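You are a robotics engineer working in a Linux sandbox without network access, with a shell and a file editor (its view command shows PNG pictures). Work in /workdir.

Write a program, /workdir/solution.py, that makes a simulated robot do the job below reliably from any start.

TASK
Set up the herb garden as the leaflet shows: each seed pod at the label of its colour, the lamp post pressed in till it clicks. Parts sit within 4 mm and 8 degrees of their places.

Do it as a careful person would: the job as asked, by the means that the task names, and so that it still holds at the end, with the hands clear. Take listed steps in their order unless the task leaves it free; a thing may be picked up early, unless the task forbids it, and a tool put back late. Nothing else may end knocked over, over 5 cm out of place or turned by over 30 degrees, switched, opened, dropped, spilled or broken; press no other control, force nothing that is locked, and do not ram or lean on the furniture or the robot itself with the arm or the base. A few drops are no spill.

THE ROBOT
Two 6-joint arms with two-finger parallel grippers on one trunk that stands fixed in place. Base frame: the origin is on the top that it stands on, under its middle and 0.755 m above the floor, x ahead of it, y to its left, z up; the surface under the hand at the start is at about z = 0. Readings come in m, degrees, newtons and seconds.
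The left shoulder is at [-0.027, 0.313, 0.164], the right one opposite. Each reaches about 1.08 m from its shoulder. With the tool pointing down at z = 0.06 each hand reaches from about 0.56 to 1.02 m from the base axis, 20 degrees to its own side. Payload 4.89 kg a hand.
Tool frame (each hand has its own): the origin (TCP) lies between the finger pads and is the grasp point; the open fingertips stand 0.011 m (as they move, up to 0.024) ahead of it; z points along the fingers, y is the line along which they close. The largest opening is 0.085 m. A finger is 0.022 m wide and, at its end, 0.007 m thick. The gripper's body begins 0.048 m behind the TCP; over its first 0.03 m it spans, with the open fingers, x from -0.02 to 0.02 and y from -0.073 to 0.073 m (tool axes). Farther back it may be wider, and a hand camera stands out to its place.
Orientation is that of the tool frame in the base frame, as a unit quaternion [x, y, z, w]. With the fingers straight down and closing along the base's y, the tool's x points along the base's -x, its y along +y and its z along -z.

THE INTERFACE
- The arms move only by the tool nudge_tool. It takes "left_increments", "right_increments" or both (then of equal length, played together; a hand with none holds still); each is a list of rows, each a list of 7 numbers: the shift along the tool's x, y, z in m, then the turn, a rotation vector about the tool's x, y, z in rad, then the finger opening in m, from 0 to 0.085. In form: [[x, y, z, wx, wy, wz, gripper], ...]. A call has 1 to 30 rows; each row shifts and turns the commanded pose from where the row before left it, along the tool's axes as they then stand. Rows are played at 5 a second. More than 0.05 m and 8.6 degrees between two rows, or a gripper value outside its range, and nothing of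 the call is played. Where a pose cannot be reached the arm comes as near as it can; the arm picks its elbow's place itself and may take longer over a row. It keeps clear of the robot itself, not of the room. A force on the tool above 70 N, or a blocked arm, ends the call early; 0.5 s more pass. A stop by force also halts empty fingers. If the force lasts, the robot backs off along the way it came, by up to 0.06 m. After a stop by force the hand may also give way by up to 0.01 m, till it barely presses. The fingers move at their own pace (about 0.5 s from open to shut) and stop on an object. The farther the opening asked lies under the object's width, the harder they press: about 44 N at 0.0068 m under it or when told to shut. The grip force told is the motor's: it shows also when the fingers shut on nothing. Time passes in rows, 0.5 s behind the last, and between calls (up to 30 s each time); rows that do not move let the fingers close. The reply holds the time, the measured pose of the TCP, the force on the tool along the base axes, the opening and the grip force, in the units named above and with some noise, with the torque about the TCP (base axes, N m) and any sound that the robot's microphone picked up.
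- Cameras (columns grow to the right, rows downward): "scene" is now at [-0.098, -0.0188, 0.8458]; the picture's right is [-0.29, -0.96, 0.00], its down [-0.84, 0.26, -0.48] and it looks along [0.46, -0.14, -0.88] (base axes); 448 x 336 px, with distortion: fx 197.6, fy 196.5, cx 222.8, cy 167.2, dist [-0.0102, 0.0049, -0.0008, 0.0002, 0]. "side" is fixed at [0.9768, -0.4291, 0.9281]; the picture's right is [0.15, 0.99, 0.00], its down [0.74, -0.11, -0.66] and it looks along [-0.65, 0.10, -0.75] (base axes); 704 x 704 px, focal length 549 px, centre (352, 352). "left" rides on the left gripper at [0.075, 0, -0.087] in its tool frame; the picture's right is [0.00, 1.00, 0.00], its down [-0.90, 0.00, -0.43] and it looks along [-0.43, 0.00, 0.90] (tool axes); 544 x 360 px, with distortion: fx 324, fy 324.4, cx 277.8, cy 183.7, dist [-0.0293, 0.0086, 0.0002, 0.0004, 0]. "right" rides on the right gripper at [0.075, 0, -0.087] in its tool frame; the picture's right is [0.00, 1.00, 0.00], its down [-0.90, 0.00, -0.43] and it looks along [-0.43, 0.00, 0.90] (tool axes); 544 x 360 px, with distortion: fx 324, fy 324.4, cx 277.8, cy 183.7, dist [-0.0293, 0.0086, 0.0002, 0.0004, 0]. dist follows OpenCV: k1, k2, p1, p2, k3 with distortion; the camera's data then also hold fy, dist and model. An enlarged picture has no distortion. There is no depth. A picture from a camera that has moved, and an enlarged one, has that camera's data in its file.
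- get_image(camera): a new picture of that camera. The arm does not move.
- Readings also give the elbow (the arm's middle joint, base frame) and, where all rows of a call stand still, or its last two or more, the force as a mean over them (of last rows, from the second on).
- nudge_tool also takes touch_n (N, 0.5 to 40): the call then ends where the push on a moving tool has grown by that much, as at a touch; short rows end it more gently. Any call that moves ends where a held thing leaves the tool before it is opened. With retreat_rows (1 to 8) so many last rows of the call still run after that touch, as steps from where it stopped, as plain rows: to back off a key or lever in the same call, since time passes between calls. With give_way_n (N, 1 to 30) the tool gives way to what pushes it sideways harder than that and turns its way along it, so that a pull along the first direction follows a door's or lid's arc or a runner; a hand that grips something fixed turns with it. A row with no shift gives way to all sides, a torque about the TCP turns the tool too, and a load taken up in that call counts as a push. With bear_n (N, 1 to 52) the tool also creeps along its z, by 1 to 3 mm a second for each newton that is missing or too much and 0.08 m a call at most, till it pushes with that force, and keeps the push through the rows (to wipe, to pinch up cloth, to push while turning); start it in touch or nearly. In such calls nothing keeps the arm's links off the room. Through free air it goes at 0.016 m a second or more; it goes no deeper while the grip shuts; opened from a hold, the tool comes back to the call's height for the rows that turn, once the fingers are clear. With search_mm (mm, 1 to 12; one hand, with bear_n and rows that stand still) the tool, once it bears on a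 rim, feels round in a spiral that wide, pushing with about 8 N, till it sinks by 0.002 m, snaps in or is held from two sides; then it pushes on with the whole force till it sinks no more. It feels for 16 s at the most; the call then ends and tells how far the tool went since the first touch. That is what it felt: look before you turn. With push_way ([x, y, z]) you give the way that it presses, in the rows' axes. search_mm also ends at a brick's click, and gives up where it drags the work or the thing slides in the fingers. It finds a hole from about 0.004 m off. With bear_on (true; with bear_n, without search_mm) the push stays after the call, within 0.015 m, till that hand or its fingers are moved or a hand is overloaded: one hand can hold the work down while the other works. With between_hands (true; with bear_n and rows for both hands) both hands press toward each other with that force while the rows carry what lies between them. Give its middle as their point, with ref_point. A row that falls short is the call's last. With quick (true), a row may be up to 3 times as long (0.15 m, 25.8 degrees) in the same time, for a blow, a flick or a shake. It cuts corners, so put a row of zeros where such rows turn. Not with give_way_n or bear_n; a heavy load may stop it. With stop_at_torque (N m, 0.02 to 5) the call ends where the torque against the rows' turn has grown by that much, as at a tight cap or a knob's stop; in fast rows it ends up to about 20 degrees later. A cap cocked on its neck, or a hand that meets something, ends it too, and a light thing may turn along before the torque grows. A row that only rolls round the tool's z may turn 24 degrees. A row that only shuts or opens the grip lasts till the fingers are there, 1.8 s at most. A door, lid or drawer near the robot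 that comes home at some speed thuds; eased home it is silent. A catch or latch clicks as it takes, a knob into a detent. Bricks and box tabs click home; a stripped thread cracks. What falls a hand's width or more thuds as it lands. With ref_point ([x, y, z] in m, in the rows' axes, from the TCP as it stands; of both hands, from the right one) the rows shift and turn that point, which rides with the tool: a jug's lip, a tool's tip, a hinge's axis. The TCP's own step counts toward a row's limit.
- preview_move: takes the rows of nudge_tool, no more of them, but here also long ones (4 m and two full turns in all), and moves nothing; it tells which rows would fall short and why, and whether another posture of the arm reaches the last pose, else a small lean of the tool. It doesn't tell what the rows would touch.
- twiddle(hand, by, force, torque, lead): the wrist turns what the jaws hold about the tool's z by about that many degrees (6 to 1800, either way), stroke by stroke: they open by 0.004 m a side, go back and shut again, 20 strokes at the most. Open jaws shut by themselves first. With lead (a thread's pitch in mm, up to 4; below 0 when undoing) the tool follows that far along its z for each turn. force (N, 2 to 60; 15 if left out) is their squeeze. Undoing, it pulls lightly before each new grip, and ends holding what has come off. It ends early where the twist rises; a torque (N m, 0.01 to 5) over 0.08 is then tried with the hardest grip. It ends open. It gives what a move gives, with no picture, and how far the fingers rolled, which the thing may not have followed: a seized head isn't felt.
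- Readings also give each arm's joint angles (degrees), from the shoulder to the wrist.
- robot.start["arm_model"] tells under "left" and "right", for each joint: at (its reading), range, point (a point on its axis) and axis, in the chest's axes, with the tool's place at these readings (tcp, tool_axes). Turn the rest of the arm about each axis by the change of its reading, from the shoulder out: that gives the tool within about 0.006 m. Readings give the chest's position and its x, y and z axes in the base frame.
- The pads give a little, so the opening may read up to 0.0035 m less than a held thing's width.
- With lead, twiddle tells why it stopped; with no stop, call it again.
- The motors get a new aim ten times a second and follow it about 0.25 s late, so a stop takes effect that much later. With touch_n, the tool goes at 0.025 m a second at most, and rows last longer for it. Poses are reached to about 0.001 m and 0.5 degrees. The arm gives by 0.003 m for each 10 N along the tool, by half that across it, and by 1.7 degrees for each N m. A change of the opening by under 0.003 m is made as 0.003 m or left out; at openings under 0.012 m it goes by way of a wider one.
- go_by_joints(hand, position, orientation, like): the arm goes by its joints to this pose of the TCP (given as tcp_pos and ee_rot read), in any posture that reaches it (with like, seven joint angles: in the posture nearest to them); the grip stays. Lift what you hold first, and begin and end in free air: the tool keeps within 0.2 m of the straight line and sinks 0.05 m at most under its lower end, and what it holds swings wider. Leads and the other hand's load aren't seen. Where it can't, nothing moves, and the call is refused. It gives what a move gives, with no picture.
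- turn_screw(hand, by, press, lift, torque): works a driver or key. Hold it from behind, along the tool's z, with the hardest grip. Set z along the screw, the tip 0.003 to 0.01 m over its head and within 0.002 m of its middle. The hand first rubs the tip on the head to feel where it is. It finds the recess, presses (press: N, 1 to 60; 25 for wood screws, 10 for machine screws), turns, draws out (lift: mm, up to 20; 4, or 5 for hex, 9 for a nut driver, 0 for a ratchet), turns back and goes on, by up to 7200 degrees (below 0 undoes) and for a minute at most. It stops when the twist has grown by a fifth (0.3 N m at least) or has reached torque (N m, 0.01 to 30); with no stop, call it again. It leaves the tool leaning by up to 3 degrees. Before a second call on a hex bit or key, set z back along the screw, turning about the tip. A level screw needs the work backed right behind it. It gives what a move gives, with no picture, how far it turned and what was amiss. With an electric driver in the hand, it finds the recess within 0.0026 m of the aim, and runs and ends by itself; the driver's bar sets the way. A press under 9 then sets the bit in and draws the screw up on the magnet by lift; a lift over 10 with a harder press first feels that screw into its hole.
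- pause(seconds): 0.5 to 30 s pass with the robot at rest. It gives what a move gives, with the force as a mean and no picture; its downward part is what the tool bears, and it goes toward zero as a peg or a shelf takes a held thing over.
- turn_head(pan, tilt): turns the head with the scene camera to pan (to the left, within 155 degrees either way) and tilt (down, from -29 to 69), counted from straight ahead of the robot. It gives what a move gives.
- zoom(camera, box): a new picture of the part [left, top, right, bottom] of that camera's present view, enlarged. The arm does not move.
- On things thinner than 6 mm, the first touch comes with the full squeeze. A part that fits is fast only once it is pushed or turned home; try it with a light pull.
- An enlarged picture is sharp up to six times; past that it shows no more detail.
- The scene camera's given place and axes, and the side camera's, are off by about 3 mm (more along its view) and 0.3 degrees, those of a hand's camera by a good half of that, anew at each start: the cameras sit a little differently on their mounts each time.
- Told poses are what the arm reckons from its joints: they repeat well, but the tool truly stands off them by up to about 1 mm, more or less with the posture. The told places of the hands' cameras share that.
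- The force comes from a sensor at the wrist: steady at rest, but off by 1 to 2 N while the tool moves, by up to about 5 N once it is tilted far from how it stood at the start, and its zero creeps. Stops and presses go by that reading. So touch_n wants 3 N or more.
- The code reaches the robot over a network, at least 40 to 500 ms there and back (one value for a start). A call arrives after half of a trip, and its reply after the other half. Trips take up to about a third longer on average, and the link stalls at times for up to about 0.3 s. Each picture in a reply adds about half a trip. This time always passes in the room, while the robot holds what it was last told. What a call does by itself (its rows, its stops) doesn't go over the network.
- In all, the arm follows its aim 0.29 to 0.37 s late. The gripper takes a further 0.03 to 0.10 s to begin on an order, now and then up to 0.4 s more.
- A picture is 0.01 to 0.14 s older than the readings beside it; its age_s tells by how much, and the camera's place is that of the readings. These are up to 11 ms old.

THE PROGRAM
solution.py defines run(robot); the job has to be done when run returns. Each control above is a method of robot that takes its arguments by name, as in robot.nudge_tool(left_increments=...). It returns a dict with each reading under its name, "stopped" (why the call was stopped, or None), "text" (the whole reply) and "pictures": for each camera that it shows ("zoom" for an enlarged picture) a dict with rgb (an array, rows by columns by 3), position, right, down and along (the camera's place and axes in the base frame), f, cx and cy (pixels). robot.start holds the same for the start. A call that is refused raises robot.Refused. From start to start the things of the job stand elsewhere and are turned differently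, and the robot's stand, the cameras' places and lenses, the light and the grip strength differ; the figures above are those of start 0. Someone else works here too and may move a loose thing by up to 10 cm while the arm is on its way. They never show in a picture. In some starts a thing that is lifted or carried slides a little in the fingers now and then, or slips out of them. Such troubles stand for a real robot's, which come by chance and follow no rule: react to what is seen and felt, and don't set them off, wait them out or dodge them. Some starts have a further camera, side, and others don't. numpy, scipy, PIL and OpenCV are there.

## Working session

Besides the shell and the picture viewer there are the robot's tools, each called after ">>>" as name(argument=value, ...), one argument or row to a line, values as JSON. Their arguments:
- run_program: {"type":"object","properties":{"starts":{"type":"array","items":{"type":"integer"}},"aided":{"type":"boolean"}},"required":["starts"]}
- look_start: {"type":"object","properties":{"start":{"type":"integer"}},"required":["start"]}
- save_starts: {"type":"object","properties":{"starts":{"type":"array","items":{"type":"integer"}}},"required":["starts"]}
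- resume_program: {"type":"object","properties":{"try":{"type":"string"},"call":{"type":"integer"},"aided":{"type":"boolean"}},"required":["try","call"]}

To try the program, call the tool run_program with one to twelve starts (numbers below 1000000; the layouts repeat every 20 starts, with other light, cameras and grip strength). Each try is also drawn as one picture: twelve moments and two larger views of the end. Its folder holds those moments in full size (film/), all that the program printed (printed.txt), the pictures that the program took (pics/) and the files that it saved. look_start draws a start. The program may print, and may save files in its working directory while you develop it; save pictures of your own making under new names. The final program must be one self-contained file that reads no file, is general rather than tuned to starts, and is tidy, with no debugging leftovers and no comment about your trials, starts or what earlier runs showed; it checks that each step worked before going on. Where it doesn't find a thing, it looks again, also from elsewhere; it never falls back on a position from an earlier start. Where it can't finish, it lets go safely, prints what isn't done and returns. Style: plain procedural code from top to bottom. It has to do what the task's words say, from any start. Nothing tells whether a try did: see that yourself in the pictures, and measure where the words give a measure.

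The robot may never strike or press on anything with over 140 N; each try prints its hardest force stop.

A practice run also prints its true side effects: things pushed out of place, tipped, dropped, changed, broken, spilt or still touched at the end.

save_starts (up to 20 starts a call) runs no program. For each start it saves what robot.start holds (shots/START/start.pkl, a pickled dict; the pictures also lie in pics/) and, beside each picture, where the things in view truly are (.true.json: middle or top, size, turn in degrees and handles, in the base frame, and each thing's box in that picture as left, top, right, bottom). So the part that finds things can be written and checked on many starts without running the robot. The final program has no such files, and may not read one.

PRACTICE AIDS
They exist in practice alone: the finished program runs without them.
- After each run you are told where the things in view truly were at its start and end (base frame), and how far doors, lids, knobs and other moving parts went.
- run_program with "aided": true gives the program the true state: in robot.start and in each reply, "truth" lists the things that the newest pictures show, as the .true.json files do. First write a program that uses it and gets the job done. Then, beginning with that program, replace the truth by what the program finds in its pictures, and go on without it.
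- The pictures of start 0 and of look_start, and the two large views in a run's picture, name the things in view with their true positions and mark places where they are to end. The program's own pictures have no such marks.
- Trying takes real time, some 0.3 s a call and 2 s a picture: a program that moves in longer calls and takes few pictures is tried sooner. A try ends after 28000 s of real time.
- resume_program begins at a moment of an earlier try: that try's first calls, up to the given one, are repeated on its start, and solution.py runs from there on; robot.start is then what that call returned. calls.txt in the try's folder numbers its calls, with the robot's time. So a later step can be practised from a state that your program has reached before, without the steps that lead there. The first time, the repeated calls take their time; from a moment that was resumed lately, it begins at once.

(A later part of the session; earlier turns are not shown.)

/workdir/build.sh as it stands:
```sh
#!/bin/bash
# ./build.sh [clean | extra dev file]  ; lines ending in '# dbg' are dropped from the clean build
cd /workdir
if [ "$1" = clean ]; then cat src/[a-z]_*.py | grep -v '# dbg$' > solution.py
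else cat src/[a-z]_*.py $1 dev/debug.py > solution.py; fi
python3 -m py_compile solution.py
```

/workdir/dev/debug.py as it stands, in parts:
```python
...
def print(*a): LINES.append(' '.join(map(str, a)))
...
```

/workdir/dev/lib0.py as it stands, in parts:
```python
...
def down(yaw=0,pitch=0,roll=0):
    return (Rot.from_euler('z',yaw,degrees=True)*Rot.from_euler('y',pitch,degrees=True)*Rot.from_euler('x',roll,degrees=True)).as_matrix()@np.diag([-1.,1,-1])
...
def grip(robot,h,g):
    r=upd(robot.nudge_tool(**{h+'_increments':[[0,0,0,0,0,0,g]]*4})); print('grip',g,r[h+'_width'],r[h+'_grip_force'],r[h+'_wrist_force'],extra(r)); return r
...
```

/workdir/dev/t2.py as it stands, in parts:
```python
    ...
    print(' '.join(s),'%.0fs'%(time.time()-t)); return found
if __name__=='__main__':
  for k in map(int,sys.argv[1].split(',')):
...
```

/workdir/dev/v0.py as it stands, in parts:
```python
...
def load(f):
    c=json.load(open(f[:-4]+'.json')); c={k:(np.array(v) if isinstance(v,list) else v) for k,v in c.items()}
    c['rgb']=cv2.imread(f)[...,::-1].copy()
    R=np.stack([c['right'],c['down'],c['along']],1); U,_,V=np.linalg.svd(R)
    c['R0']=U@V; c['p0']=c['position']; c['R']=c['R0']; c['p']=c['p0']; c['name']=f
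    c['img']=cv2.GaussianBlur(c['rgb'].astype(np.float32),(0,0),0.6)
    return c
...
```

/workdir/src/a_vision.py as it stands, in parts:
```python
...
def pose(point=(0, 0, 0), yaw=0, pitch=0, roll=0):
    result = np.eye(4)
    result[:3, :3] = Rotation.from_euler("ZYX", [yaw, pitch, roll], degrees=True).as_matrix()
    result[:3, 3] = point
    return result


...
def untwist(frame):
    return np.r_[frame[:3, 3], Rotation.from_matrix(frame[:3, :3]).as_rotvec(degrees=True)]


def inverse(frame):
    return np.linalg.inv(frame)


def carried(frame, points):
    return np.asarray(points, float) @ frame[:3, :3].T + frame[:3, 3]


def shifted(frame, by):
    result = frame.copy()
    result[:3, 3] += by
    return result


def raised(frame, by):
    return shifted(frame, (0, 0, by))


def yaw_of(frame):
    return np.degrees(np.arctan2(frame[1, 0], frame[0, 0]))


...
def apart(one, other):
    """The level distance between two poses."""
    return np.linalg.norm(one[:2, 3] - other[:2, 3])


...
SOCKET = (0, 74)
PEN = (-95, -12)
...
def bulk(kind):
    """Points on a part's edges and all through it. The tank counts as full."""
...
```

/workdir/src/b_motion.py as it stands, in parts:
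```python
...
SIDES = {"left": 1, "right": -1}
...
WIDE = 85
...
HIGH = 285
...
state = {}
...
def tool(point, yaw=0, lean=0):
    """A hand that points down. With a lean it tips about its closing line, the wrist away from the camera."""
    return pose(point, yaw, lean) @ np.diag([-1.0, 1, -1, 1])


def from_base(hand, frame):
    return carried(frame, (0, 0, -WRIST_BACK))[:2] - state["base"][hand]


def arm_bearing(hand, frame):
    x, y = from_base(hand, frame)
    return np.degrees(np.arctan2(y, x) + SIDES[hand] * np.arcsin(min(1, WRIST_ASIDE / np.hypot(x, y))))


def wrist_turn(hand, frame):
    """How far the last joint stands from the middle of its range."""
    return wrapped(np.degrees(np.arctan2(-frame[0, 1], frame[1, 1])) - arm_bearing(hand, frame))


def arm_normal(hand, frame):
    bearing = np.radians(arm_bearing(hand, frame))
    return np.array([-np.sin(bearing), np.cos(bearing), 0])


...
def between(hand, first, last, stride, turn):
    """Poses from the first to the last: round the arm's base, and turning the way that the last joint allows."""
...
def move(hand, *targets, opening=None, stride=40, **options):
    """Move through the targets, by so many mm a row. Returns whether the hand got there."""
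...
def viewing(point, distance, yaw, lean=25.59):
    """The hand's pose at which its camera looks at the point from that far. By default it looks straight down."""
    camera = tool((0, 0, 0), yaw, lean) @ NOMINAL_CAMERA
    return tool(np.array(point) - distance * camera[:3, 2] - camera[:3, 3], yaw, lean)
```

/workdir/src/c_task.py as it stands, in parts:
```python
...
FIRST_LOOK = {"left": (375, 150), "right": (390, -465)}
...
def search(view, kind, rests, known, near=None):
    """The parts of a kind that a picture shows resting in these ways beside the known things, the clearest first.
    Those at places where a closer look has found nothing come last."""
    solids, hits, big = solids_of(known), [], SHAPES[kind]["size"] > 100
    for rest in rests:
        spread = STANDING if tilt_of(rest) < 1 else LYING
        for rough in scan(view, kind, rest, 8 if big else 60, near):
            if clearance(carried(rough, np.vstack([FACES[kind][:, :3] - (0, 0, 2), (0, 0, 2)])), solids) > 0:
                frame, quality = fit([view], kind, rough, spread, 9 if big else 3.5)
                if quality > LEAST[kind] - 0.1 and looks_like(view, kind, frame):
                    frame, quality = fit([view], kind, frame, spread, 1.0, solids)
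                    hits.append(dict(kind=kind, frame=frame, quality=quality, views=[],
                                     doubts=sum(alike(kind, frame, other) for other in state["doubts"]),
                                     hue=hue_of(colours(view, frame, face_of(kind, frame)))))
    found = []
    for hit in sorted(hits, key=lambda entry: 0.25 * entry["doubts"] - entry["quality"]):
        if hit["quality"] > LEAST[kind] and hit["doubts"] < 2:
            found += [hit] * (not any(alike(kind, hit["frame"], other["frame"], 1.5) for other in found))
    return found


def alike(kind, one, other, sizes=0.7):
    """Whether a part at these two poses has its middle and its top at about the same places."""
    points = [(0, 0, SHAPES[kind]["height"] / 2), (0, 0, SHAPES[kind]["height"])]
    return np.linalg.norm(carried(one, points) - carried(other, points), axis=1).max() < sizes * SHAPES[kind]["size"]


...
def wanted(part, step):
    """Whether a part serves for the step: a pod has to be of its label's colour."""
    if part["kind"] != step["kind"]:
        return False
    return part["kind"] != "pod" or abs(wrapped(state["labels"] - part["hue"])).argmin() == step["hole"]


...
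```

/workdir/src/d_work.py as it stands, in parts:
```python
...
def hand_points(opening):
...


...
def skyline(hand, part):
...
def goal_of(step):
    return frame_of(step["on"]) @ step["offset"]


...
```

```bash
    "basket": [hold_at((0, 0, 35.5), 13.5, 42.8, 4.5, 5.5)],
    "pod": [hold_at((0, 0, 45), 13, 24.9, 6, 5.5)],
    "dome": [hold_at((0, 0, 13), 10, 42.2, 4, 5.5)],
    "post": [hold_at((0, 0, 160), 15, 12, 9, 12, (0, 180)), hold_at((0, 0, 160), 15, 16, 9, 12, (90, 270))],
    "lamp": [hold_at((0, -6, 22), 16, 22.7, 7, 22, (90, 270))],
}
# Up to this height a part ends sunk in what it goes into, so that the fingertips cannot follow it there.
SUNK = {"gauge": 50, "basket": 34, "pod": 43}


def open_width(grip):
    return grip["width"] + 2 * grip["play"]


@functools.lru_cache
def hand_points(opening):
    """Points on the fingers, the gripper's body and the camera, in the tool frame."""
    body = [(-20, 20, -70, 70, -78, -48), (-38, 38, -45, 45, -150, -78), (45, 105, -30, 30, -120, -70)]
    return np.vstack([box_edges(*b, 4) for b in finger_boxes(opening)] + [box_edges(*b, 10) for b in body])[:, :3]


@functools.lru_cache
def grips_on(kind):
    """All grips on a part, with the hand's pose in the part's frame, in families that differ in the hand's turn only."""
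    families = []
    for (rank, hold), lean in itertools.product(enumerate(HOLDS[kind]), range(-170, 181, 10)):
        sin, cos = abs(np.sin(np.radians(lean))), abs(np.cos(np.radians(lean)))
        full = max(0, hold["deep"] - 11 * sin) / max(cos, 0.4) if abs(lean) < 80 else 7
        for depth in [full] + [depth for depth in (7, 4.5, 2, 0) if depth < full - 1]:
            family = [dict(hold, kind=kind, yaw=yaw, depth=depth, cost=2 * rank + 0.4 * (hold["deep"] - depth),
                           hand=tool(hold["point"], yaw, lean) @ pose((0, 0, depth - fingertip(hold["width"]))))
                      for yaw in hold["yaws"]]
            points = hand_points(open_width(hold))
            families.append([grip for grip in family
                             if clearance(carried(grip["hand"], points), SHAPES[kind]["solids"]) > 0.5])
    return families


def short_of_seat(grip, held):
    """How high over its seat a part is when the fingertips are just clear of what it goes into."""
    tips = carried(inverse(held), [(x, 0, fingertip(grip["width"])) for x in (-11, 11)])
    return max(0, SUNK.get(grip["kind"], -99) + 1.5 - tips[:, 2].min())


def backdrop(x):
    """How high the leaflet, which leans behind the farthest parts, may stand at this distance."""
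    return np.minimum(2 * (x - state["far"] - 35), 270)


def room_for(hand, frame, grip, solids, floor):
    """How near the open hand and the wrist come to the things about them, up to 8 mm."""
    local = hand_points(open_width(grip))
    points, joints = carried(frame, local), wrist_joints(hand, frame)
    if ((points[:, 2] < np.maximum(floor + 1.5, backdrop(points[:, 0]))).any()
            or (joints[:, 2] < WRIST_RADIUS + np.maximum(45, backdrop(joints[:, 0] + 40))).any()):
        return -1
    near = solids[gaps(frame[None, :3, 3], solids)[0] < 170]
    return min(clearance(points[local[:, 2] < fingertip(grip["width"]) - 2], near),
               clearance(joints, solids) - WRIST_RADIUS, 8)


def cells(points):
    return tuple(np.clip(points[:, :2] / 5 + 250, 0, 499).astype(int).T)


def skyline(hand, part):
    """A map of how high things stand, for carrying the part. A part that is unaccounted for may stand anywhere."""
    ground = max([40 if hand == "left" else 20]
                 + [TRAY + SHAPES[kind]["height"] for kind in KINDS[hand] if unaccounted(hand, kind) > 0])
    heights = np.tile(np.maximum(ground, backdrop(5 * (np.arange(500.0) - 250)))[:, None], 500)
    for other in bystanders(hand, part):
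        points = body_of(other)
        np.maximum.at(heights, cells(points), points[:, 2])
    return cv2.dilate(heights, cv2.getStructuringElement(cv2.MORPH_ELLIPSE, (7, 7)))


def way_above(hand, heights, load, stops):
    """The poses of a way through the stops that keeps the load and the wrist just over the heights."""
    legs = [between(hand, first, last, 8, 2)[0][:-1] for first, last in zip(stops, stops[1:])]
    path, needs = [*itertools.chain(*legs), stops[-1]], []
    underside = np.vstack([ring(0.7 * WRIST_RADIUS, -0.7 * WRIST_RADIUS, 20)[:, :3], (0, 0, -WRIST_RADIUS)])
    for frame in path:
        points = np.vstack([carried(frame, load), *(joint + underside for joint in wrist_joints(hand, frame))])
        needs.append(frame[2, 3] + 8 + (heights[cells(points)] - points[:, 2]).max())
    needs[0], needs[-1] = max(needs[0], stops[0][2, 3]), max(needs[-1], stops[-1][2, 3])
    needs = np.maximum(needs[1:], needs[:-1])
    levels = np.minimum(np.maximum.accumulate(needs), np.maximum.accumulate(needs[::-1])[::-1])
    levels = levels.max() - (levels.max() - levels) // 25 * 25
    way = []
    for (level, _), run in itertools.groupby(range(len(levels)), key=lambda at: (levels[at], at < len(legs[0]))):
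        run = list(run)
        way += [raised(frame, level - frame[2, 3]) for frame in (path[run[0]], path[run[-1] + 1])]
    return way


def low_way(hand, part, grip, held, start, end):
    """The lowest way to carry the part, straight or round the near side. It ends at or above the end."""
    heights = skyline(hand, part)
    load = np.vstack([carried(held, bulk(part["kind"])), hand_points(grip["width"])])
    path = between(hand, start, end, 20, 5)[0]
    ways = [way_above(hand, heights, load, [start, end])]
    for by in (40, 80):
        via = shifted(path[len(path) // 2], (-by, 0, 0))
        if len(path) > 8 and in_reach(hand, via) and carried(via, load)[:, 0].min() > 130:
            ways.append(way_above(hand, heights, load, [start, via, end]))
    return min(ways, key=lambda way: max(frame[2, 3] for frame in way) + 30 * (way is not ways[0]))


def openings(hand, family, frame, sunk, solids, limit):
    """The grips of a family that the hand can take on a part at this pose, tilted no more than the limit:
    each with the hand's pose, its room and what that pose costs."""
    found = []
    for grip in family:
        at = raised(frame, sunk and short_of_seat(grip, inverse(grip["hand"]))) @ grip["hand"]
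        tilt = 180 - tilt_of(at)
        if tilt < limit and in_reach(hand, at):
            room = room_for(hand, at, grip, solids, carried(frame, bulk(grip["kind"]))[:, 2].min())
            cost = tilt / 16 + (tilt / 45) ** 2 + 1.5 * (at[2, 0] < -0.1) - 0.3 * room
            cost += 8 * sum(abs(at - other)[:3].max() < 12 and abs(at - other)[:3, :3].max() < 0.3 for other in state["misses"])
            found += [(grip, at, room, cost)] * bool(room > 0.5)
    return found


def plan(hand, part, ends, sunk, limit):
    """Choose a grip on the part and one of the ends for it: in reach, with room, and with little tilting and turning.
    Returns the grip and the part's pose at that end, or None."""
    period, solids, options = SHAPES[part["kind"]]["period"], solids_of(bystanders(hand, part)), []
    for family in grips_on(part["kind"]):
        picks = openings(hand, family, part["frame"], False, solids, limit)
        for end in ends if picks else []:
            puts = openings(hand, family, end, sunk, solids, limit)
            for (grip, pick, room, cost), (other, put, other_room, other_cost) in itertools.product(picks, puts):
                if period == 0 or (grip["yaw"] - other["yaw"]) % period == 0:
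                    turning = turn_between(hand, state["aim"][hand], pick) + turn_between(hand, pick, put)
                    total = grip["cost"] + cost + other_cost + turning / 120 - min(room, other_room)
                    total += 6 * (part["kind"] == "lamp" and grip["yaw"] == 90)
                    options.append((total, grip, pick, put, end @ pose(yaw=other["yaw"] - grip["yaw"])))
    refused = collections.Counter()
    for total, grip, pick, put, end in sorted(options, key=lambda option: option[0]):
        keys = [tuple(np.round(frame[:3, :3] / 0.2).ravel()) + (frame is pick,) for frame in (pick, put)]
        if refused.total() < 80 and max(refused[key] for key in keys) < 3:
            way = low_way(hand, part, grip, inverse(grip["hand"]), pick, put)
            if reachable(hand, way_over(state["aim"][hand], pick) + way + [put]):
                dbg('plan', part['kind'], 'at', part['frame'][:3, 3], 'cost', total, 'depth', grip['depth'], 'tilts', 180 - tilt_of(pick), 180 - tilt_of(put), 'turns', wrist_turn(hand, pick), wrist_turn(hand, put), 'refused', refused.total() // 2)  # dbg
                return grip, end
            refused.update(keys)
    dbg('no plan', len(options), limit, refused.total() // 2)  # dbg
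    return None


def holding(hand, grip):
    return state["reading"][hand + "_grip_force"] > 4 and abs(width_of(hand) - grip["width"] + 1) < 3


def hover_height(part, grip):
    """How far over its grip the hand is well clear of the part."""
    return body_of(part)[:, 2].max() - carried(part["frame"] @ grip["hand"], (0, 0, fingertip(grip["width"])))[2] + 25


def confirm(hand, part, grip):
    """Look at the part from just above its grip, and note how it lies. Returns whether it is there."""
    kind, others = part["kind"], solids_of(bystanders(hand, part))
    if not travel(hand, raised(part["frame"] @ grip["hand"], hover_height(part, grip)), min(WIDE, open_width(grip) + 20)):
        return False
    view = look(hand, corners(kind, part["frame"], 8))
    frame, quality = spot(view, kind, part["frame"], 8, others, 3, 0.2)
    dbg('hover', kind, frame[:3, 3], 'moved', untwist(inverse(part['frame']) @ frame), quality)  # dbg
    if quality < 0.45 or not (part["views"] or looks_like(view, kind, frame)):
        return False
    if part["views"]:
        part["frame"] = fit([*part["views"], view], kind, frame, FREE, 1.5, others)[0]
    else:
        frame[2, 3] = TRAY * (frame[2, 3] > 3.5)
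        part["frame"] = fit([view], kind, frame, (5, 5, 0.1, 0.1, 0.1, 3), 2, others)[0]
    return True


def let_go(hand, part, grip):
    set_fingers(hand, open_width(grip))
    move(hand, raised(state["aim"][hand], hover_height(part, grip)), stride=15)


def grasp(hand, part, grip):
    """Come down on the part and shut the fingers. Returns its pose in the hand, or None."""
    pick = part["frame"] @ grip["hand"]
    move(hand, raised(pick, hover_height(part, grip) - 15), opening=open_width(grip))
    if move(hand, pick, stride=5, touch_n=5) or measured(hand)[2, 3] < pick[2, 3] + np.clip(grip["depth"], 2.5, 7):
        set_fingers(hand, max(0, grip["width"] - grip["squeeze"]))
        dbg('grip', width_of(hand), state['reading'][hand + '_grip_force'], untwist(inverse(pick) @ measured(hand)), state['reading'][hand + '_wrist_force'])  # dbg
        if holding(hand, grip):
            held = inverse(measured(hand)) @ part["frame"]
            held[1, 3] -= carried(held, grip["point"])[1]
            return held
    let_go(hand, part, grip)
    return None


def carry(hand, part, grip, held, frame):
    """Carry the held part to this pose, or as low over it as is safe. Returns whether it got there."""
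    way = low_way(hand, part, grip, held, state["aim"][hand], frame @ inverse(held))
    dbg('way', np.round(np.array([w[2, 3] for w in way[::2]]) - way[0][2, 3] + (way[0] @ held)[2, 3]))  # dbg
    if sabotage(hand, part, grip, way): return False  # dbg
    return move(hand, *way, stride=22) and holding(hand, grip)


def held_pose(hand, view, kind, held, slide=18):
    """Where the part sits in the hand, as the picture shows it: it may have turned between the pads,
    or slid down by so many mm."""
    at = measured(hand)
    pads, guess = at @ pose((0, 0, fingertip(width_of(hand)) - 10)), at @ held
    spin = 3 if kind == "circulator" else 0.4
    frame, kept = fit([view], kind, guess, (0.7, 0.4, 0.25, 0.2, 0.3, spin), 1.5, pivot=pads, least=2)
    step = np.degrees(1.3 / max(SHAPES[kind]["size"], SHAPES[kind]["height"]))
    starts = [pads @ twist((0, 0, 0, 0, swing, turn)) @ inverse(pads) @ guess
              for swing in np.arange(-(14 // step), 14 // step + 1) * step
              for turn in (np.arange(-15, 16, 2.5) if kind == "circulator" else [0])]
    aside = np.cross(at[:3, 1], (0, 0, 1))
    shifts = np.array([side * aside - (0, 0, down) for side in range(-2, 3) for down in range(-2, slide + 1)])
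    best, rating = frame, 1.15 * kept
    for start in [guess] + sweep(view, kind, starts, shifts, 1, view["fingers"], 4):
        slid, quality = fit([view], kind, start, (1, 0.4, 1, 0.5, 2, spin), 1.5, pivot=pads, least=2)
        change = untwist(inverse(pads) @ slid @ inverse(guess) @ pads)
        quality /= 1 + 0.015 * np.linalg.norm(change)
        if quality > rating:
            best, rating = slid, quality
    dbg('in hand', untwist(inverse(pads) @ frame @ inverse(guess) @ pads), 2 * kept, *(['SLID', untwist(inverse(pads) @ best @ inverse(guess) @ pads), 2 * rating] if best is not frame else []))  # dbg
    return inverse(at) @ best


def set_down(hand, part, grip, held, end):
    """Set the held part down at this pose and let go. Returns whether it was held till then."""
    if not carry(hand, part, grip, held, raised(end, 10)) and not holding(hand, grip):
        return False
    held = held_pose(hand, look(hand), part["kind"], held)
    move(hand, raised(end, 10) @ inverse(held), stride=5, touch_n=5)
    move(hand, raised(end, -4) @ inverse(held), stride=1.5, touch_n=3)
    kept = holding(hand, grip)
    let_go(hand, dict(part, frame=end), grip)
    return kept


# ---------------------------------------------------------------- putting a part in its place

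def step_of(name, kind, on, point, entry, slack, hole=None):
    """A step: its part ends at the point in the frame of what it goes on, having gone in by entry.
    It may be let go so many mm (slack) before that."""
    return dict(name=name, kind=kind, on=on, offset=pose(point), entry=entry, slack=slack, hole=hole,
                hand="left" if kind in KINDS["left"] else "right")


STEPS = [step_of("circulator", "circulator", "pen", (0, 0, 8), 7.8, 3), step_of("deck", "deck", "tank", (0, 0, 70), 6, 1.6),
         step_of("gauge", "gauge", "deck", (*GAUGE_HOLE, -39), 50, 15),
         *(step_of(f"basket {n + 1}", "basket", "deck", (*HOLES[n], -23), 34, 8) for n in range(5)),
         *(step_of(f"pod {n + 1}", "pod", "deck", (*HOLES[n], -19), 43, 10, n) for n in range(5)),
         *(step_of(f"dome {n + 1}", "dome", f"basket {n + 1}", (0, 0, 37), 23, 4) for n in range(5)),
         step_of("post", "post", "socket", (0, 0, 20), 40, 20), step_of("lamp", "lamp", "post", (0, 0, 168), 22, 6)]
# The parts that fit so closely that the hand may have to feel for their places.
CLOSE_FITS = ("circulator", "gauge", "post", "lamp")


def goal_of(step):
    return frame_of(step["on"]) @ step["offset"]


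def height_over(hand, held, goal):
    return (inverse(goal) @ measured(hand) @ held)[2, 3]


def sink_to(hand, held, goal, height, stride, touch):
    """Lower the held part straight to that height over its goal. Returns whether it touched nothing."""
    drop = goal[:3, 2] * (height - height_over(hand, held, goal))
    clear = move(hand, shifted(state["aim"][hand], drop), stride=stride, touch_n=touch)
    dbg('  at', height, untwist(inverse(goal) @ measured(hand) @ held), state['reading'][hand + '_wrist_force'])  # dbg
    return clear


def bear(hand, force, rows, **options):
    """Push straight down with this force."""
    way = (measured(hand)[:3, :3].T @ (0, 0, -1)).tolist()
    play(hand, [[0.0] * 6 + [state["opening"][hand] / 1000]] * rows, bear_n=force, push_way=way, **options)


def line_up(hand, step, part, grip, held, turn):
    """Bring the held part just over its place, correcting by sight. Returns its pose in the hand, or None."""
    kind, on = step["kind"], step["on"]
    over = step["entry"] + (36 if kind == "lamp" else 8)
    if not carry(hand, part, grip, held, goal_of(step) @ turn @ pose((0, 50 * (kind == "deck"), over))):
        return None
    view = look(hand)
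    held = held_pose(hand, view, kind, held)
    load = [dict(kind=kind, frame=measured(hand) @ held)] * (kind != "dome")
    seen = sight(view, on, 8, solids_of(load))
    if kind in ("deck", "basket", "pod") and not seen:
        return None
    if not move(hand, raised(goal_of(step) @ turn, over) @ inverse(held), stride=22) or not holding(hand, grip):
        return None
    if kind not in ("deck", "basket", "pod"):
        goal = goal_of(step)
        view = look(hand, np.vstack([carried(goal, grid(30, 30) + (0, 0, z)) for z in (step["entry"] - 10, over + 35)]))
        held = held_pose(hand, view, kind, held, 2)
        load = [dict(kind=kind, frame=measured(hand) @ held)] * (kind != "dome")
        seen = sight(view, on, 3, solids_of(load)) or seen
    return held if seen else None


def insert(hand, step, grip, held, goal):
    """Lower the lined-up part into its place, till it rests or the fingertips can go no farther.
    Returns whether it is in."""
    entry, short, close = step["entry"], short_of_seat(grip, held), step["kind"] in CLOSE_FITS
    entered = (all(move(hand, goal @ pose((0, 0, entry + gap)) @ inverse(held), stride=2.5, touch_n=4)
                   for gap in (5, 2)[not close:]) and sink_to(hand, held, goal, entry - 4, 1.5, 5))
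    if not entered and close and holding(hand, grip):
        touched = height_over(hand, held, goal)
        bear(hand, 9, 8, search_mm=3)
        dbg('  felt', untwist(inverse(goal) @ measured(hand) @ held), state['reading'][hand + '_wrist_force'])  # dbg
        entered = height_over(hand, held, goal) < min(touched - 3, entry - 2.5)
    if not holding(hand, grip) or not (entered or height_over(hand, held, goal) < entry - 2.5):
        return False
    if short > 0:
        sink_to(hand, held, goal, short, 5, 6)
    elif height_over(hand, held, goal) < 8 or sink_to(hand, held, goal, 4, 5, 7):
        sink_to(hand, held, goal, -3, 1.3, 4)
    return height_over(hand, held, goal) < short + step["slack"]


def put(hand, step, part, grip, held, turn):
    """Put the held part in its place and let go, or else put it back. Returns whether it went in."""
    for _ in range(5):
        lined_up = line_up(hand, step, part, grip, held, turn)
        if lined_up is None:
            break
        held, goal = lined_up, goal_of(step) @ turn
        if step["kind"] in ("post", "lamp"): checkpoint('over' + step['kind'], held=held, goal=goal)  # dbg
        if insert(hand, step, grip, held, goal):
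            let_go(hand, dict(part, frame=goal), grip)
            return True
        if not holding(hand, grip):
            break
    if holding(hand, grip) and set_down(hand, part, grip, held, part["frame"]):
        find_garden(hand)
    else:
        note_fall(hand)
    return False


def note_fall(hand):
    print("  it slipped out")
    state["falls"].append(measured(hand)[:2, 3])


def seated(hand, step, turn, from_here):
    """Check by sight, from more sides if need be, that the part sits in its place, and note it there."""
    kind, name = step["kind"], step["name"]
    goal = goal_of(step) @ turn
    top = carried(goal, (0, 0, SHAPES[kind]["height"]))
    for lean in [None] * from_here + [15, 5]:
        if lean is None or stand_over(hand, top, 300, [yaw + 120 * (lean == 5) for yaw in near_turns(hand)], lean):
            view = look(hand, corners(kind, goal, 20))
            frame, quality = spot(view, kind, goal, 5, solids_of(assembly(without=(name, "dome"))), 0.3, 0.2)
            miss = untwist(inverse(goal) @ frame)
            dbg('check', miss, quality)  # dbg
            if quality > 0.55 and np.linalg.norm(miss[:3]) < 4:
                frame[2, 3] = goal[2, 3]
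                state["placed"][name] = dict(kind=kind, offset=inverse(state["tank"]) @ frame)
                return True
    state["placed"].pop(name, None)
    return False


def stand_up(hand, part):
    """A grip and a pose at which to set down a part that cannot go to its place as it lies, or None:
    upright where another was taken from, or else lying another way."""
    kind, solids = part["kind"], solids_of(bystanders(hand, part))
    places = [(*place, TRAY) for place in state["spots"][hand]] + [(*middle_of(kind, part["frame"])[:2], TRAY)]
    for rest in [(0, 0)] * (kind not in ("gauge", "post")) + RESTS[kind][:1]:
        yaws = [0] if rest == (0, 0) and SHAPES[kind]["period"] == 0 else range(0, 360, 45)
        ends = [pose(place, yaw) @ resting(kind, *rest, 0) for place in places[-4:] for yaw in yaws]
        ends = [end for end in ends if clearance(carried(end, bulk(kind)), solids) > 8
                and abs(end[:3, 2] - part["frame"][:3, 2]).max() + apart(end, part["frame"]) / 50 > 0.8]
        choice = plan(hand, part, ends, False, 92)
        if choice:
            return choice
    return None


def attempt(step):
    """Find the step's part, take it and put it in its place. One that lies awkwardly is only set down anew."""
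    hand = step["hand"]
    part = survey(hand, step)
    if part is None:
        raise Unfinished(f"the {step['name']} was not found")
    goal, seen_at = goal_of(step), part["frame"]
    direct = plan(hand, part, [goal], True, 31) or plan(hand, part, [goal], True, 92)
    grip, end = direct or stand_up(hand, part) or (None, None)
    if grip is None or not confirm(hand, part, grip):
        state["doubts"].append(seen_at)
        return
    held = grasp(hand, part, grip)
    if held is None:
        state["misses"].append(part["frame"] @ grip["hand"])
        return
    if not part["views"] and not state["falls"] and step["kind"] not in ("gauge", "post", "lamp"):
        state["spots"][hand].append(part["frame"][:2, 3])
    if not direct:
        set_down(hand, part, grip, held, end)
        state["falls"].append(measured(hand)[:2, 3])
    elif put(hand, step, part, grip, held, inverse(goal) @ end):
        move(hand, raised(state["aim"][hand], 40), opening=WIDE)
        if not seated(hand, step, inverse(goal) @ end, True):
            state["falls"].append(measured(hand)[:2, 3])


def press_post(hand):
    """Press on the post's top with the shut fingertips, harder and harder till it clicks."""
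    top = carried(frame_of("post"), (0, 0, SHAPES["post"]["height"] + fingertip(0)))
    for yaw in near_turns(hand)[:3]:
        target = tool(top, yaw)
        if not state["clicked"] and in_reach(hand, target) and travel(hand, raised(target, 12), 0, top[2] + 30):
            move(hand, raised(target, -4), stride=2, touch_n=4)
            for force in range(8, 53, 4):
                if not state["clicked"]:
                    bear(hand, force, 4, bear_on=True)
                    dbg('  press', force, measured(hand)[:3, 3] - top, state['reading'][hand + '_wrist_force'])  # dbg
            move(hand, raised(target, 50), stride=15)
    if not state["clicked"]:
        raise Unfinished("the post did not click")


def domes_in_place(hand):
    """Look at the domes again; any that has come off is to be put on anew."""
    domes = [step for step in STEPS if step["kind"] == "dome"]
    seen = stand_over(hand, carried(frame_of("deck"), (0, 18, 40)), 380, near_turns(hand, yaw_of(state["tank"]) + 90))
    if not seen or not sight(look(hand), "deck", 8):
        find_garden(hand)
    return all([seated(hand, step, pose(), True) for step in domes])


def change_to(hand):
    """Clear the other arm away. At a hand's first turn, find the garden with its camera and calibrate that."""
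    park("left" if hand == "right" else "right")
    state["busy"] = hand
    if hand not in state["calibrated"]:
        for again in range(3):
            if again or "tank" not in state:
                find_garden(hand)
            if calibrate(hand):
                state["calibrated"].append(hand)
                return
        raise Unfinished(f"the {hand} camera could not be calibrated")


def steps_left():
    return [step for step in STEPS if step["name"] not in state["placed"]]


def do_step(step):
    hand, kind = step["hand"], step["kind"]
    state.update(doubts=[], misses=[], falls=[], clicked=False)
    if hand != state["busy"]:
        change_to(hand)
    if kind == "pod" and "labels" not in state:
        state["labels"] = read_labels(hand)
    for _ in range(10):
        if kind == "lamp" and not domes_in_place(hand):
            return
        attempt(step)
        if step["name"] in state["placed"]:
            if kind == "post":
                press_post(hand)
            return
    raise Unfinished(f"the {step['name']} could not be put in")


def run(robot):
    begin(robot)
    restore()  # dbg
    try:
        for _ in range(2 * len(STEPS)):
            if steps_left():
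                print(steps_left()[0]["name"])
                name = steps_left()[0]["name"]  # dbg
                do_step(steps_left()[0])
                checkpoint(name)  # dbg
    except Unfinished as reason:
        print(f"Stopped: {reason}.")
    park(state["busy"])
    print("Not done: " + ", ".join(step["name"] for step in steps_left()) if steps_left() else "The herb garden is set up.")
E
cat >> dev/debug.py <<'E'
if 'sabotage' not in globals():
    def sabotage(hand, part, grip, way): return False
E
./build.sh; python3 --version
```

```text
Python 3.13.15
```

```bash
cd /workdir; python3 - <<'E'
p='src/c_task.py'; s=open(p).read()
s=s.replace('''doubts=sum(alike(kind, frame, other) for other in state["doubts"]),''','''doubts=sum(alike(kind, frame, other) for other in state["doubts"][kind]),''')
s=s.replace('''state["doubts"].append(seen_at)''','''state["doubts"][kind].append(seen_at)''')
open(p,'w').write(s)
p='src/d_work.py'; s=open(p).read()
s=s.replace('''state["doubts"].append(seen_at)''','''state["doubts"][step["kind"]].append(seen_at)''')
s=s.replace('''state.update(doubts=[], misses''','''state.update(doubts=collections.defaultdict(list), misses''')
s=s.replace('''offset=inverse(state["tank"]) @ frame)
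                return True''','''offset=inverse(state["tank"]) @ frame @ inverse(turn))
                return True''')
s=s.replace('''    for (level, _), run in itertools.groupby(range(len(levels)), key=lambda at: (levels[at], at < len(legs[0]))):
        run = list(run)
        way += [raised(frame, level - frame[2, 3]) for frame in (path[run[0]], path[run[-1] + 1])]
''','''    for (level, _), span in itertools.groupby(range(len(levels)), key=lambda at: (levels[at], at < len(legs[0]))):
        span = list(span)
        way += [raised(frame, level - frame[2, 3]) for frame in (path[span[0]], path[span[-1] + 1])]
''')
open(p,'w').write(s)
E
./build.sh; cat > dev/t20.py <<'E'
from off import *
def setup(run, cp):
    state.clear(); state.update(pickle.load(open('/workdir/runs/%s/cp_%s.pkl'%(run,cp),'rb')))
    state['placed'].update(pen=dict(kind="pen", offset=pose((*PEN, 0))), socket=dict(kind="socket", offset=pose((*SOCKET, 0))))
    state.update(far=525, misses=[], falls=[], doubts=collections.defaultdict(list), spots=dict(left=[(250,67),(375,231)],right=[(503,-380),(439,-380)]))
    for h in SIDES:
        for p in state['loose'][h]: p['views']=[]
import off
def reachable(h,w): return True
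off.reachable=reachable
if __name__=='__main__':
  for run in sys.argv[1:]:
    for i,step in enumerate(STEPS):
        if step['name'][-1] in '234': continue
        try: setup(run, step['name'].replace(' ',''))
        except FileNotFoundError: setup(run,'overpost' if step['kind']=='post' else 'overpost')
        if step['kind']=='lamp': state['placed']['post']=dict(kind='post',offset=pose((*SOCKET,20))); state['loose']['left']=[p for p in state['loose']['left'] if p['kind']=='lamp']
        state['placed'].pop(step['name'],None); hand=step['hand']
        part=max([p for p in state['loose'][hand] if wanted(p,step)],key=lambda p:p['frame'][0,3])
        state['aim'][hand]=viewing((*FIRST_LOOK[hand],0),450,90*(hand=='left'))
        t=time.time(); g,end=plan(hand,part,[goal_of(step)],True,31); t=time.time()-t
        w=low_way(hand,part,g,inverse(g['hand']),part['frame']@g['hand'],end@g['hand'])
        print('    ',step['name'],g['width'],g['yaw'],'%.1fs'%t,[round((x@inverse(g['hand']))[2,3]) for x in w[::2]])
E
cd dev; python3 t20.py 016_start0 016_start9
```

```text
Traceback (most recent call last):
  File "/workdir/dev/t20.py", line 21, in <module>
    t=time.time(); g,end=plan(hand,part,[goal_of(step)],True,31); t=time.time()-t
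                         ~~~~^^^^^^^^^^^^^^^^^^^^^^^^^^^^^^^^^^^
  File "<string>", line 1068, in plan
  File "<string>", line 1055, in openings
NameError: name 'in_reach' is not defined
```

```bash
cd /workdir; grep -n "def in_reach\|def way_over\|def stand_over\|def near_turns\|def park" src/*.py src_v3/*.py; sed -n '/def in_reach/,/^# ----/p' src_v3/c_task.py | head -5
```

```text
src_v3/c_task.py:3:def in_reach(hand, frame):
src_v3/c_task.py:11:def way_over(start, end, height):
src_v3/c_task.py:23:def park(hand):
src_v3/c_task.py:28:def stand_over(hand, point, distance, yaws, lean=25.59):
src_v3/c_task.py:39:def near_turns(hand, yaw=None):
def in_reach(hand, frame):
    return 255 < np.linalg.norm(from_base(hand, frame)) < 800 and abs(wrist_turn(hand, frame)) < 165


def turn_between(hand, one, other):
```

```bash
cd /workdir; cat >> src/b_motion.py <<'E'


def in_reach(hand, frame):
    return (255 < np.linalg.norm(from_base(hand, frame)) < 800 and abs(wrist_turn(hand, frame)) < 165
            and abs(arm_normal(hand, frame) @ frame[:3, 2]) < 0.85)


def turn_between(hand, one, other):
    return abs(wrist_turn(hand, one) + arm_bearing(hand, one) - wrist_turn(hand, other) - arm_bearing(hand, other))


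def way_over(start, end, height=HIGH):
    """The poses of a way that rises to the height, crosses and comes down."""
    if apart(start, end) < 12 and np.linalg.norm(untwist(inverse(start) @ end)[3:]) < 10:
        return [end]
    return ([raised(start, height - start[2, 3])] * bool(start[2, 3] < height - 1)
            + [raised(end, height - end[2, 3])] * bool(end[2, 3] < height - 1) + [end])


def travel(hand, end, opening, height=HIGH):
    return move(hand, *way_over(state["aim"][hand], end, height), opening=opening)


def park(hand):
    x, y = state["base"][hand] + ((270, 140) if hand == "left" else (140, -500))
    travel(hand, tool((x, y, 350)), WIDE, 330)


def stand_over(hand, point, distance, yaws, lean=25.59):
    """Bring the camera to look at the point, with the first of these turns of the hand that the arm reaches."""
    for slant in (lean, lean + 12, lean - 12):
        for yaw in yaws:
            target = viewing(point, distance, yaw, slant)
            way = way_over(state["aim"][hand], target)
            if in_reach(hand, target) and reachable(hand, way) and move(hand, *way, opening=WIDE):
                return True
    return False


def near_turns(hand, yaw=None):
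    """Turns of the hand all round, beginning with the given or the present one."""
    if yaw is None:
        yaw = np.degrees(np.arctan2(-state["aim"][hand][0, 1], state["aim"][hand][1, 1]))
    return [yaw + step for step in sorted(range(-150, 181, 30), key=abs)]
E
./build.sh; cd dev; sed -i 's/^def reachable(h,w): return True/def reachable(h,w): return True\nstate["reading"]={}/' t20.py; python3 t20.py 016_start0 016_start9
```

```text
  . plan circulator at [250.66  66.94   5.97] cost -12.06 depth 4.2 tilts 0.01 0.0 turns 131.97 50.12 refused 0
     circulator 10.2 90 0.7s [59, 84]
  . plan deck at [375.36 231.46   6.03] cost -11.28 depth 7.0 tilts 0.12 0.0 turns 1.35 148.66 refused 0
     deck 18 180 0.1s [59, 84, 84]
  . plan gauge at [315.44  67.14   6.02] cost -7.63 depth 17.0 tilts 0.06 0.09 turns 66.16 75.02 refused 0
     gauge 18.8 30 2.0s [54, 104]
  . plan basket at [ 503.47 -379.94    6.13] cost -9.0 depth 13.5 tilts 0.01 0.09 turns 12.32 -35.49 refused 0
     basket 1 42.8 0 3.1s [39, 89]
  . plan basket at [ 247.65 -380.22    6.09] cost -4.23 depth 10.36 tilts 19.97 19.94 turns 10.81 -36.48 refused 0
     basket 5 42.8 345 0.7s [39, 64, 89]
  . plan pod at [ 439.59 -464.56    6.04] cost -8.41 depth 13.0 tilts 0.21 0.09 turns 27.18 -35.41 refused 0
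     pod 1 24.9 0 3.6s [52, 77, 102]
  . plan pod at [ 311.47 -464.57    6.08] cost -8.41 depth 13.0 tilts 0.21 0.09 turns 41.65 -2.12 refused 0
     pod 5 24.9 0 2.9s [52, 77, 102]
  . plan dome at [ 503.22 -549.82    6.04] cost -11.23 depth 7 tilts 0.02 0.09 turns 33.17 -80.43 refused 0
     dome 1 42.2 0 3.4s [40, 90, 115]
  . plan dome at [ 247.38 -549.52    6.03] cost -8.16 depth 7 tilts 9.94 9.91 turns 59.48 -83.0 refused 0
     dome 5 42.2 0 1.8s [49, 99, 124]
  . plan post at [500.71  66.25   5.98] cost -12.78 depth 15.0 tilts 0.14 0.0 turns 115.26 139.65 refused 0
     post 12 0 0.8s [64, 89]
  . plan lamp at [375.71  87.28   5.13] cost -8.54 depth 14.31 tilts 10.01 10.0 turns 113.34 -126.88 refused 0
     lamp 22.7 270 0.4s [68, 93, 118, 143, 193, 218]
  . plan circulator at [250.29  66.63   6.01] cost -12.76 depth 4.2 tilts 0.04 0.0 turns 132.13 135.11 refused 0
     circulator 10.2 90 0.4s [59, 84]
  . plan deck at [376.11 230.47   6.12] cost -12.0 depth 7.0 tilts 0.16 0.0 turns 1.65 49.63 refused 0
     deck 18 180 0.1s [53, 203, 103]
  . plan gauge at [352.67  51.49   6.  ] cost -8.19 depth 17.0 tilts 0.2 0.04 turns 125.14 148.78 refused 0
     gauge 18.8 90 1.5s [54, 104]
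  . plan basket at [ 504.19 -380.06    6.14] cost -8.97 depth 13.5 tilts 0.05 0.04 turns 12.34 -16.79 refused 0
     basket 1 42.8 0 2.5s [39, 64, 89]
  . plan basket at [ 248.2  -380.01    6.14] cost -4.55 depth 10.36 tilts 19.96 19.97 turns 20.54 -23.04 refused 0
     basket 5 42.8 0 0.6s [39, 64, 89]
  . plan pod at [ 440.44 -464.9     6.04] cost -8.38 depth 13.0 tilts 0.19 0.04 turns 27.04 -16.87 refused 0
     pod 1 24.9 0 2.9s [52, 77, 102]
  . plan pod at [ 312.2  -465.44    6.07] cost -8.39 depth 13.0 tilts 0.17 0.04 turns 41.45 -29.91 refused 0
     pod 5 24.9 0 2.1s [52, 77, 102]
  . plan dome at [ 503.75 -549.8     6.03] cost -11.4 depth 7 tilts 0.08 0.04 turns 33.21 -16.88 refused 0
     dome 1 42.2 0 2.4s [40, 65, 90, 115]
  . plan dome at [ 247.97 -550.15    6.01] cost -8.14 depth 7 tilts 9.93 9.97 turns 59.46 -25.97 refused 0
     dome 5 42.2 0 1.2s [49, 74, 99, 124]
  . plan post at [500.67  65.15   5.99] cost -12.07 depth 15.0 tilts 0.18 0.0 turns 115.84 56.75 refused 0
     post 12 0 0.9s [53, 103, 128, 103]
  . plan lamp at [376.56  85.35   5.15] cost -12.76 depth 16.0 tilts 0.01 0.0 turns 118.81 146.46 refused 0
     lamp 22.7 270 0.3s [68, 93, 118, 143, 218]
```

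```bash
cd /workdir; python3 - <<'E'
p='src/d_work.py'; s=open(p).read()
s=s.replace('''    for by in (40, 80):
        via = shifted(path[len(path) // 2], (-by, 0, 0))
        if len(path) > 8 and in_reach(hand, via) and carried(via, load)[:, 0].min() > 130:
            ways.append(way_above(hand, heights, load, [start, via, end]))
''','''    for share, back, turned in itertools.product((0.3, 0.6), (50, 85), (True, False)):
        via = (path[int(share * len(path))] if turned else start).copy()
        via[:3, 3] = path[int(share * len(path))][:3, 3] - (back, 0, 0)
        if apart(start, end) > 150 and in_reach(hand, via) and carried(via, load)[:, 0].min() > 120:
            ways.append(way_above(hand, heights, load, [start, via, end]))
''')
s=s.replace('''depth=depth, cost=2 * rank + 0.4 * (hold["deep"] - depth),
''','''depth=depth, shallow=depth < full,
                           cost=2 * rank + 0.4 * (hold["deep"] - full) + full - depth,
''')
s=s.replace('''        if tilt < limit and in_reach(hand, at):''','''        if tilt < limit and (limit > 45 or not grip["shallow"]) and in_reach(hand, at):''')
open(p,'w').write(s)
E
./build.sh; cd dev; python3 t20.py 016_start0 016_start9 016_start10 016_start3 2>&1| grep -v plan | tr -s ' ' | paste - - - -
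```

```text
 circulator 10.2 90 0.6s [59, 84]	 deck 18 180 0.3s [59, 84, 84]	 gauge 18.8 30 1.1s [54, 104]	 basket 1 42.8 0 1.2s [39, 89]
 basket 5 42.8 345 0.2s [39, 64, 89]	 pod 1 24.9 0 1.2s [52, 77, 102]	 pod 5 24.9 0 0.7s [52, 77, 102]	 dome 1 42.2 0 1.4s [40, 90, 115]
 dome 5 42.2 0 0.5s [49, 99, 124]	 post 12 0 0.3s [64, 89]	 lamp 22.7 270 0.3s [68, 93, 118, 143, 193, 218]	 circulator 10.2 90 0.3s [59, 84]
 deck 18 180 0.3s [53, 203, 103]	 gauge 18.8 90 0.4s [54, 104]	 basket 1 42.8 0 0.7s [39, 64, 89]	 basket 5 42.8 0 0.2s [39, 64, 89]
 pod 1 24.9 0 0.8s [52, 77, 102]	 pod 5 24.9 0 0.5s [52, 77, 102]	 dome 1 42.2 0 0.8s [40, 65, 90, 115]	 dome 5 42.2 0 0.5s [49, 74, 99, 124]
 post 12 0 0.2s [53, 103, 128, 103]	 lamp 22.7 270 0.2s [68, 93, 118, 143, 218]	 circulator 10.2 270 0.3s [59, 84]	 deck 18 180 0.2s [59, 84, 84]
 gauge 18.8 90 0.4s [54, 104]	 basket 1 42.8 0 0.6s [64, 89]	 basket 5 42.8 15 0.3s [42, 67, 92]	 pod 1 24.9 0 0.7s [52, 77, 102]
 pod 5 24.9 0 0.3s [52, 77, 102]	 dome 1 42.2 0 0.7s [40, 65, 90, 115]	 dome 5 42.2 15 0.2s [49, 74, 99, 124]	 post 12 0 0.3s [53, 103, 128, 103]
 lamp 22.7 90 0.2s [68, 93, 118, 143, 218]	 circulator 10.2 90 0.2s [59, 84]	 deck 18 180 0.3s [59, 84, 84]	 gauge 18.8 60 0.4s [54, 104]
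 basket 1 42.8 0 0.7s [39, 89]	 basket 5 42.8 345 0.2s [39, 64, 89]	 pod 1 24.9 0 0.8s [52, 77, 102]	 pod 5 24.9 0 0.4s [52, 77, 102]
 dome 1 42.2 0 0.7s [40, 90, 115]	 dome 5 42.2 285 0.3s [49, 99, 124]	 post 12 0 0.2s [64, 89]	 lamp 22.7 270 0.2s [68, 93, 118, 143, 193, 218]
```

```bash
cd /workdir/dev; cat > t21.py <<'E'
from t20 import *
run='016_start9'; step=STEPS[1]; setup(run,'deck'); state['placed'].pop('deck'); hand='left'
part=[p for p in state['loose'][hand] if p['kind']=='deck'][0]; state['aim'][hand]=viewing((*FIRST_LOOK[hand],0),450,90)
g,end=plan(hand,part,[goal_of(step)],True,31); held=inverse(g['hand']); start=part['frame']@g['hand']; e=raised(end@pose((0,50,0)),14)@g['hand']
print(start[:3,3],e[:3,3],yaw_of(part['frame']),yaw_of(end),[ (p['kind'],p['frame'][:2,3]) for p in state['loose'][hand]])
heights=skyline(hand,part); load=np.vstack([carried(held,bulk('deck')),hand_points(18)]); path=between(hand,start,e,20,5)[0]
for share, back, turned in itertools.product((0.3, 0.6), (50, 85), (True, False)):
    via = (path[int(share * len(path))] if turned else start).copy()
    via[:3, 3] = path[int(share * len(path))][:3, 3] - (back, 0, 0)
    print(share,back,turned,via[:3,3],in_reach(hand,via),round(carried(via,load)[:,0].min()),[round((x@held)[2,3]) for x in way_above(hand,heights,load,[start,via,e])[::2]])
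E
python3 t21.py
```

```text
  . plan deck at [376.11 230.47   6.12] cost -12.0 depth 7.0 tilts 0.16 0.0 turns 1.65 49.63 refused 0
[376.02 276.57  42.41] [ 354.8  -109.76  120.41] -179.94338039864246 -175.3487018584979 [('deck', array([376.11, 230.47])), ('lamp', array([376.71,  86.29])), ('post', array([501.79,  65.55])), ('gauge', array([353.08,  51.18]))]
0.3 50 True [344.93 180.03  66.41] True 194 [53, 203, 203, 103]
0.3 50 False [344.93 180.03  66.41] True 195 [53, 203, 203, 103]
0.3 85 True [309.93 180.03  66.41] True 159 [53, 78, 78, 103, 203, 103]
0.3 85 False [309.93 180.03  66.41] True 160 [53, 78, 78, 103, 203, 103]
0.6 50 True [344.55  63.13  90.41] True 194 [53, 203, 203, 103]
0.6 50 False [344.55  63.13  90.41] True 194 [53, 203, 203, 103]
0.6 85 True [309.55  63.13  90.41] True 159 [53, 203, 103, 103]
0.6 85 False [309.55  63.13  90.41] True 159 [53, 203, 103, 103]
```

```bash
cd /workdir; python3 - <<'E'
p='src/d_work.py'; s=open(p).read()
old=s[s.index('    for share, back, turned in'):s.index('    return min(ways')]
s=s.replace(old,'''    for back, turning in itertools.product((50, 85, 115), (True, False)):
        vias = [shifted(path[int(share * len(path))], (-back, 0, 0)) for share in (0.25, 0.8)]
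        vias = [via if turning else shifted(start, (via - start)[:3, 3]) for via in vias]
        if apart(start, end) > 150 and all(in_reach(hand, via) and carried(via, load)[:, 0].min() > 120 for via in vias):
            ways.append(way_above(hand, heights, load, [start, *vias, end]))
''')
s=s.replace('''    way = []
    for (level, _), span in itertools.groupby(range(len(levels)), key=lambda at: (levels[at], at < len(legs[0]))):
''','''    way, leg_of = [], np.repeat(range(len(legs)), [len(leg) for leg in legs])
    for (level, _), span in itertools.groupby(range(len(levels)), key=lambda at: (levels[at], leg_of[at])):
''')
open(p,'w').write(s)
E
./build.sh; cd dev; python3 t20.py 016_start0 016_start9 016_start10 016_start3 2>&1| grep -v plan | tr -s ' ' | grep "deck\|post\|lamp" | paste - - -
```

```text
 deck 18 180 0.2s [59, 84, 84, 84]	 post 12 0 0.3s [64, 89]	 lamp 22.7 270 0.3s [68, 93, 118, 143, 193, 218]
 deck 18 180 0.1s [59, 59, 84, 84]	 post 12 0 0.3s [53, 103, 128, 103]	 lamp 22.7 270 0.2s [68, 93, 118, 143, 218]
 deck 18 180 0.1s [53, 78, 103, 203, 103]	 post 12 0 0.2s [53, 103, 128, 103]	 lamp 22.7 90 0.1s [68, 93, 118, 143, 218]
 deck 18 180 0.1s [59, 59, 84, 84]	 post 12 0 0.2s [64, 89]	 lamp 22.7 270 0.2s [68, 93, 118, 143, 193, 218]
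```

```bash
cd /workdir/dev; cat > t21.py <<'E'
from t20 import *
run='016_start10'; step=STEPS[1]; setup(run,'deck'); state['placed'].pop('deck'); hand='left'
part=[p for p in state['loose'][hand] if p['kind']=='deck'][0]; state['aim'][hand]=viewing((*FIRST_LOOK[hand],0),450,90)
g,end=plan(hand,part,[goal_of(step)],True,31); held=inverse(g['hand']); start=part['frame']@g['hand']; e=raised(end@pose((0,50,0)),14)@g['hand']
print(start[:3,3],e[:3,3],yaw_of(part['frame']),yaw_of(end),[ (p['kind'],p['frame'][:2,3]) for p in state['loose'][hand]])
heights=skyline(hand,part); load=np.vstack([carried(held,bulk('deck')),hand_points(18)]); path=between(hand,start,e,20,5)[0]
for back, turning in itertools.product((50, 85, 115), (True, False)):
    vias = [shifted(path[int(share * len(path))], (-back, 0, 0)) for share in (0.25, 0.8)]
    vias = [via if turning else shifted(start, (via - start)[:3, 3]) for via in vias]
    print(back,turning,[via[:2,3] for via in vias],[in_reach(hand,via) for via in vias],[round(carried(via,load)[:,0].min()) for via in vias],[round((x@held)[2,3]) for x in way_above(hand,heights,load,[start,*vias,e])[::2]])
E
python3 t21.py
```

```text
  . plan deck at [374.2  230.73   6.14] cost -11.82 depth 7.0 tilts 0.15 0.0 turns 1.65 80.3 refused 0
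[374.12 276.82  42.43] [ 299.98 -139.96  120.41] -179.9244676667446 -152.99257534834175 [('deck', array([374.2 , 230.73])), ('lamp', array([374.3 ,  87.66])), ('post', array([499.71,  66.79])), ('gauge', array([314.17,  67.43]))]
50 True [array([335.87, 188.44]), array([294.38, -45.85])] [np.True_, np.True_] [185, 150] [53, 78, 103, 103, 203, 103, 103]
50 False [array([335.87, 188.44]), array([294.38, -45.85])] [np.True_, np.True_] [186, 144] [53, 203, 203, 103, 103]
85 True [array([300.87, 188.44]), array([259.38, -45.85])] [np.True_, np.True_] [150, 115] [59, 84, 84, 84]
85 False [array([300.87, 188.44]), array([259.38, -45.85])] [np.True_, np.True_] [151, 109] [59, 84, 84, 84]
115 True [array([270.87, 188.44]), array([229.38, -45.85])] [np.True_, np.True_] [120, 85] [59, 84, 84, 84]
115 False [array([270.87, 188.44]), array([229.38, -45.85])] [np.True_, np.True_] [121, 79] [59, 84, 84, 84]
```

```bash
cd /workdir; sed -i 's/\[:, 0\].min() > 120 for via/[:, 0].min() > 90 for via/' src/d_work.py; ./build.sh
```

```text
(no output)
```

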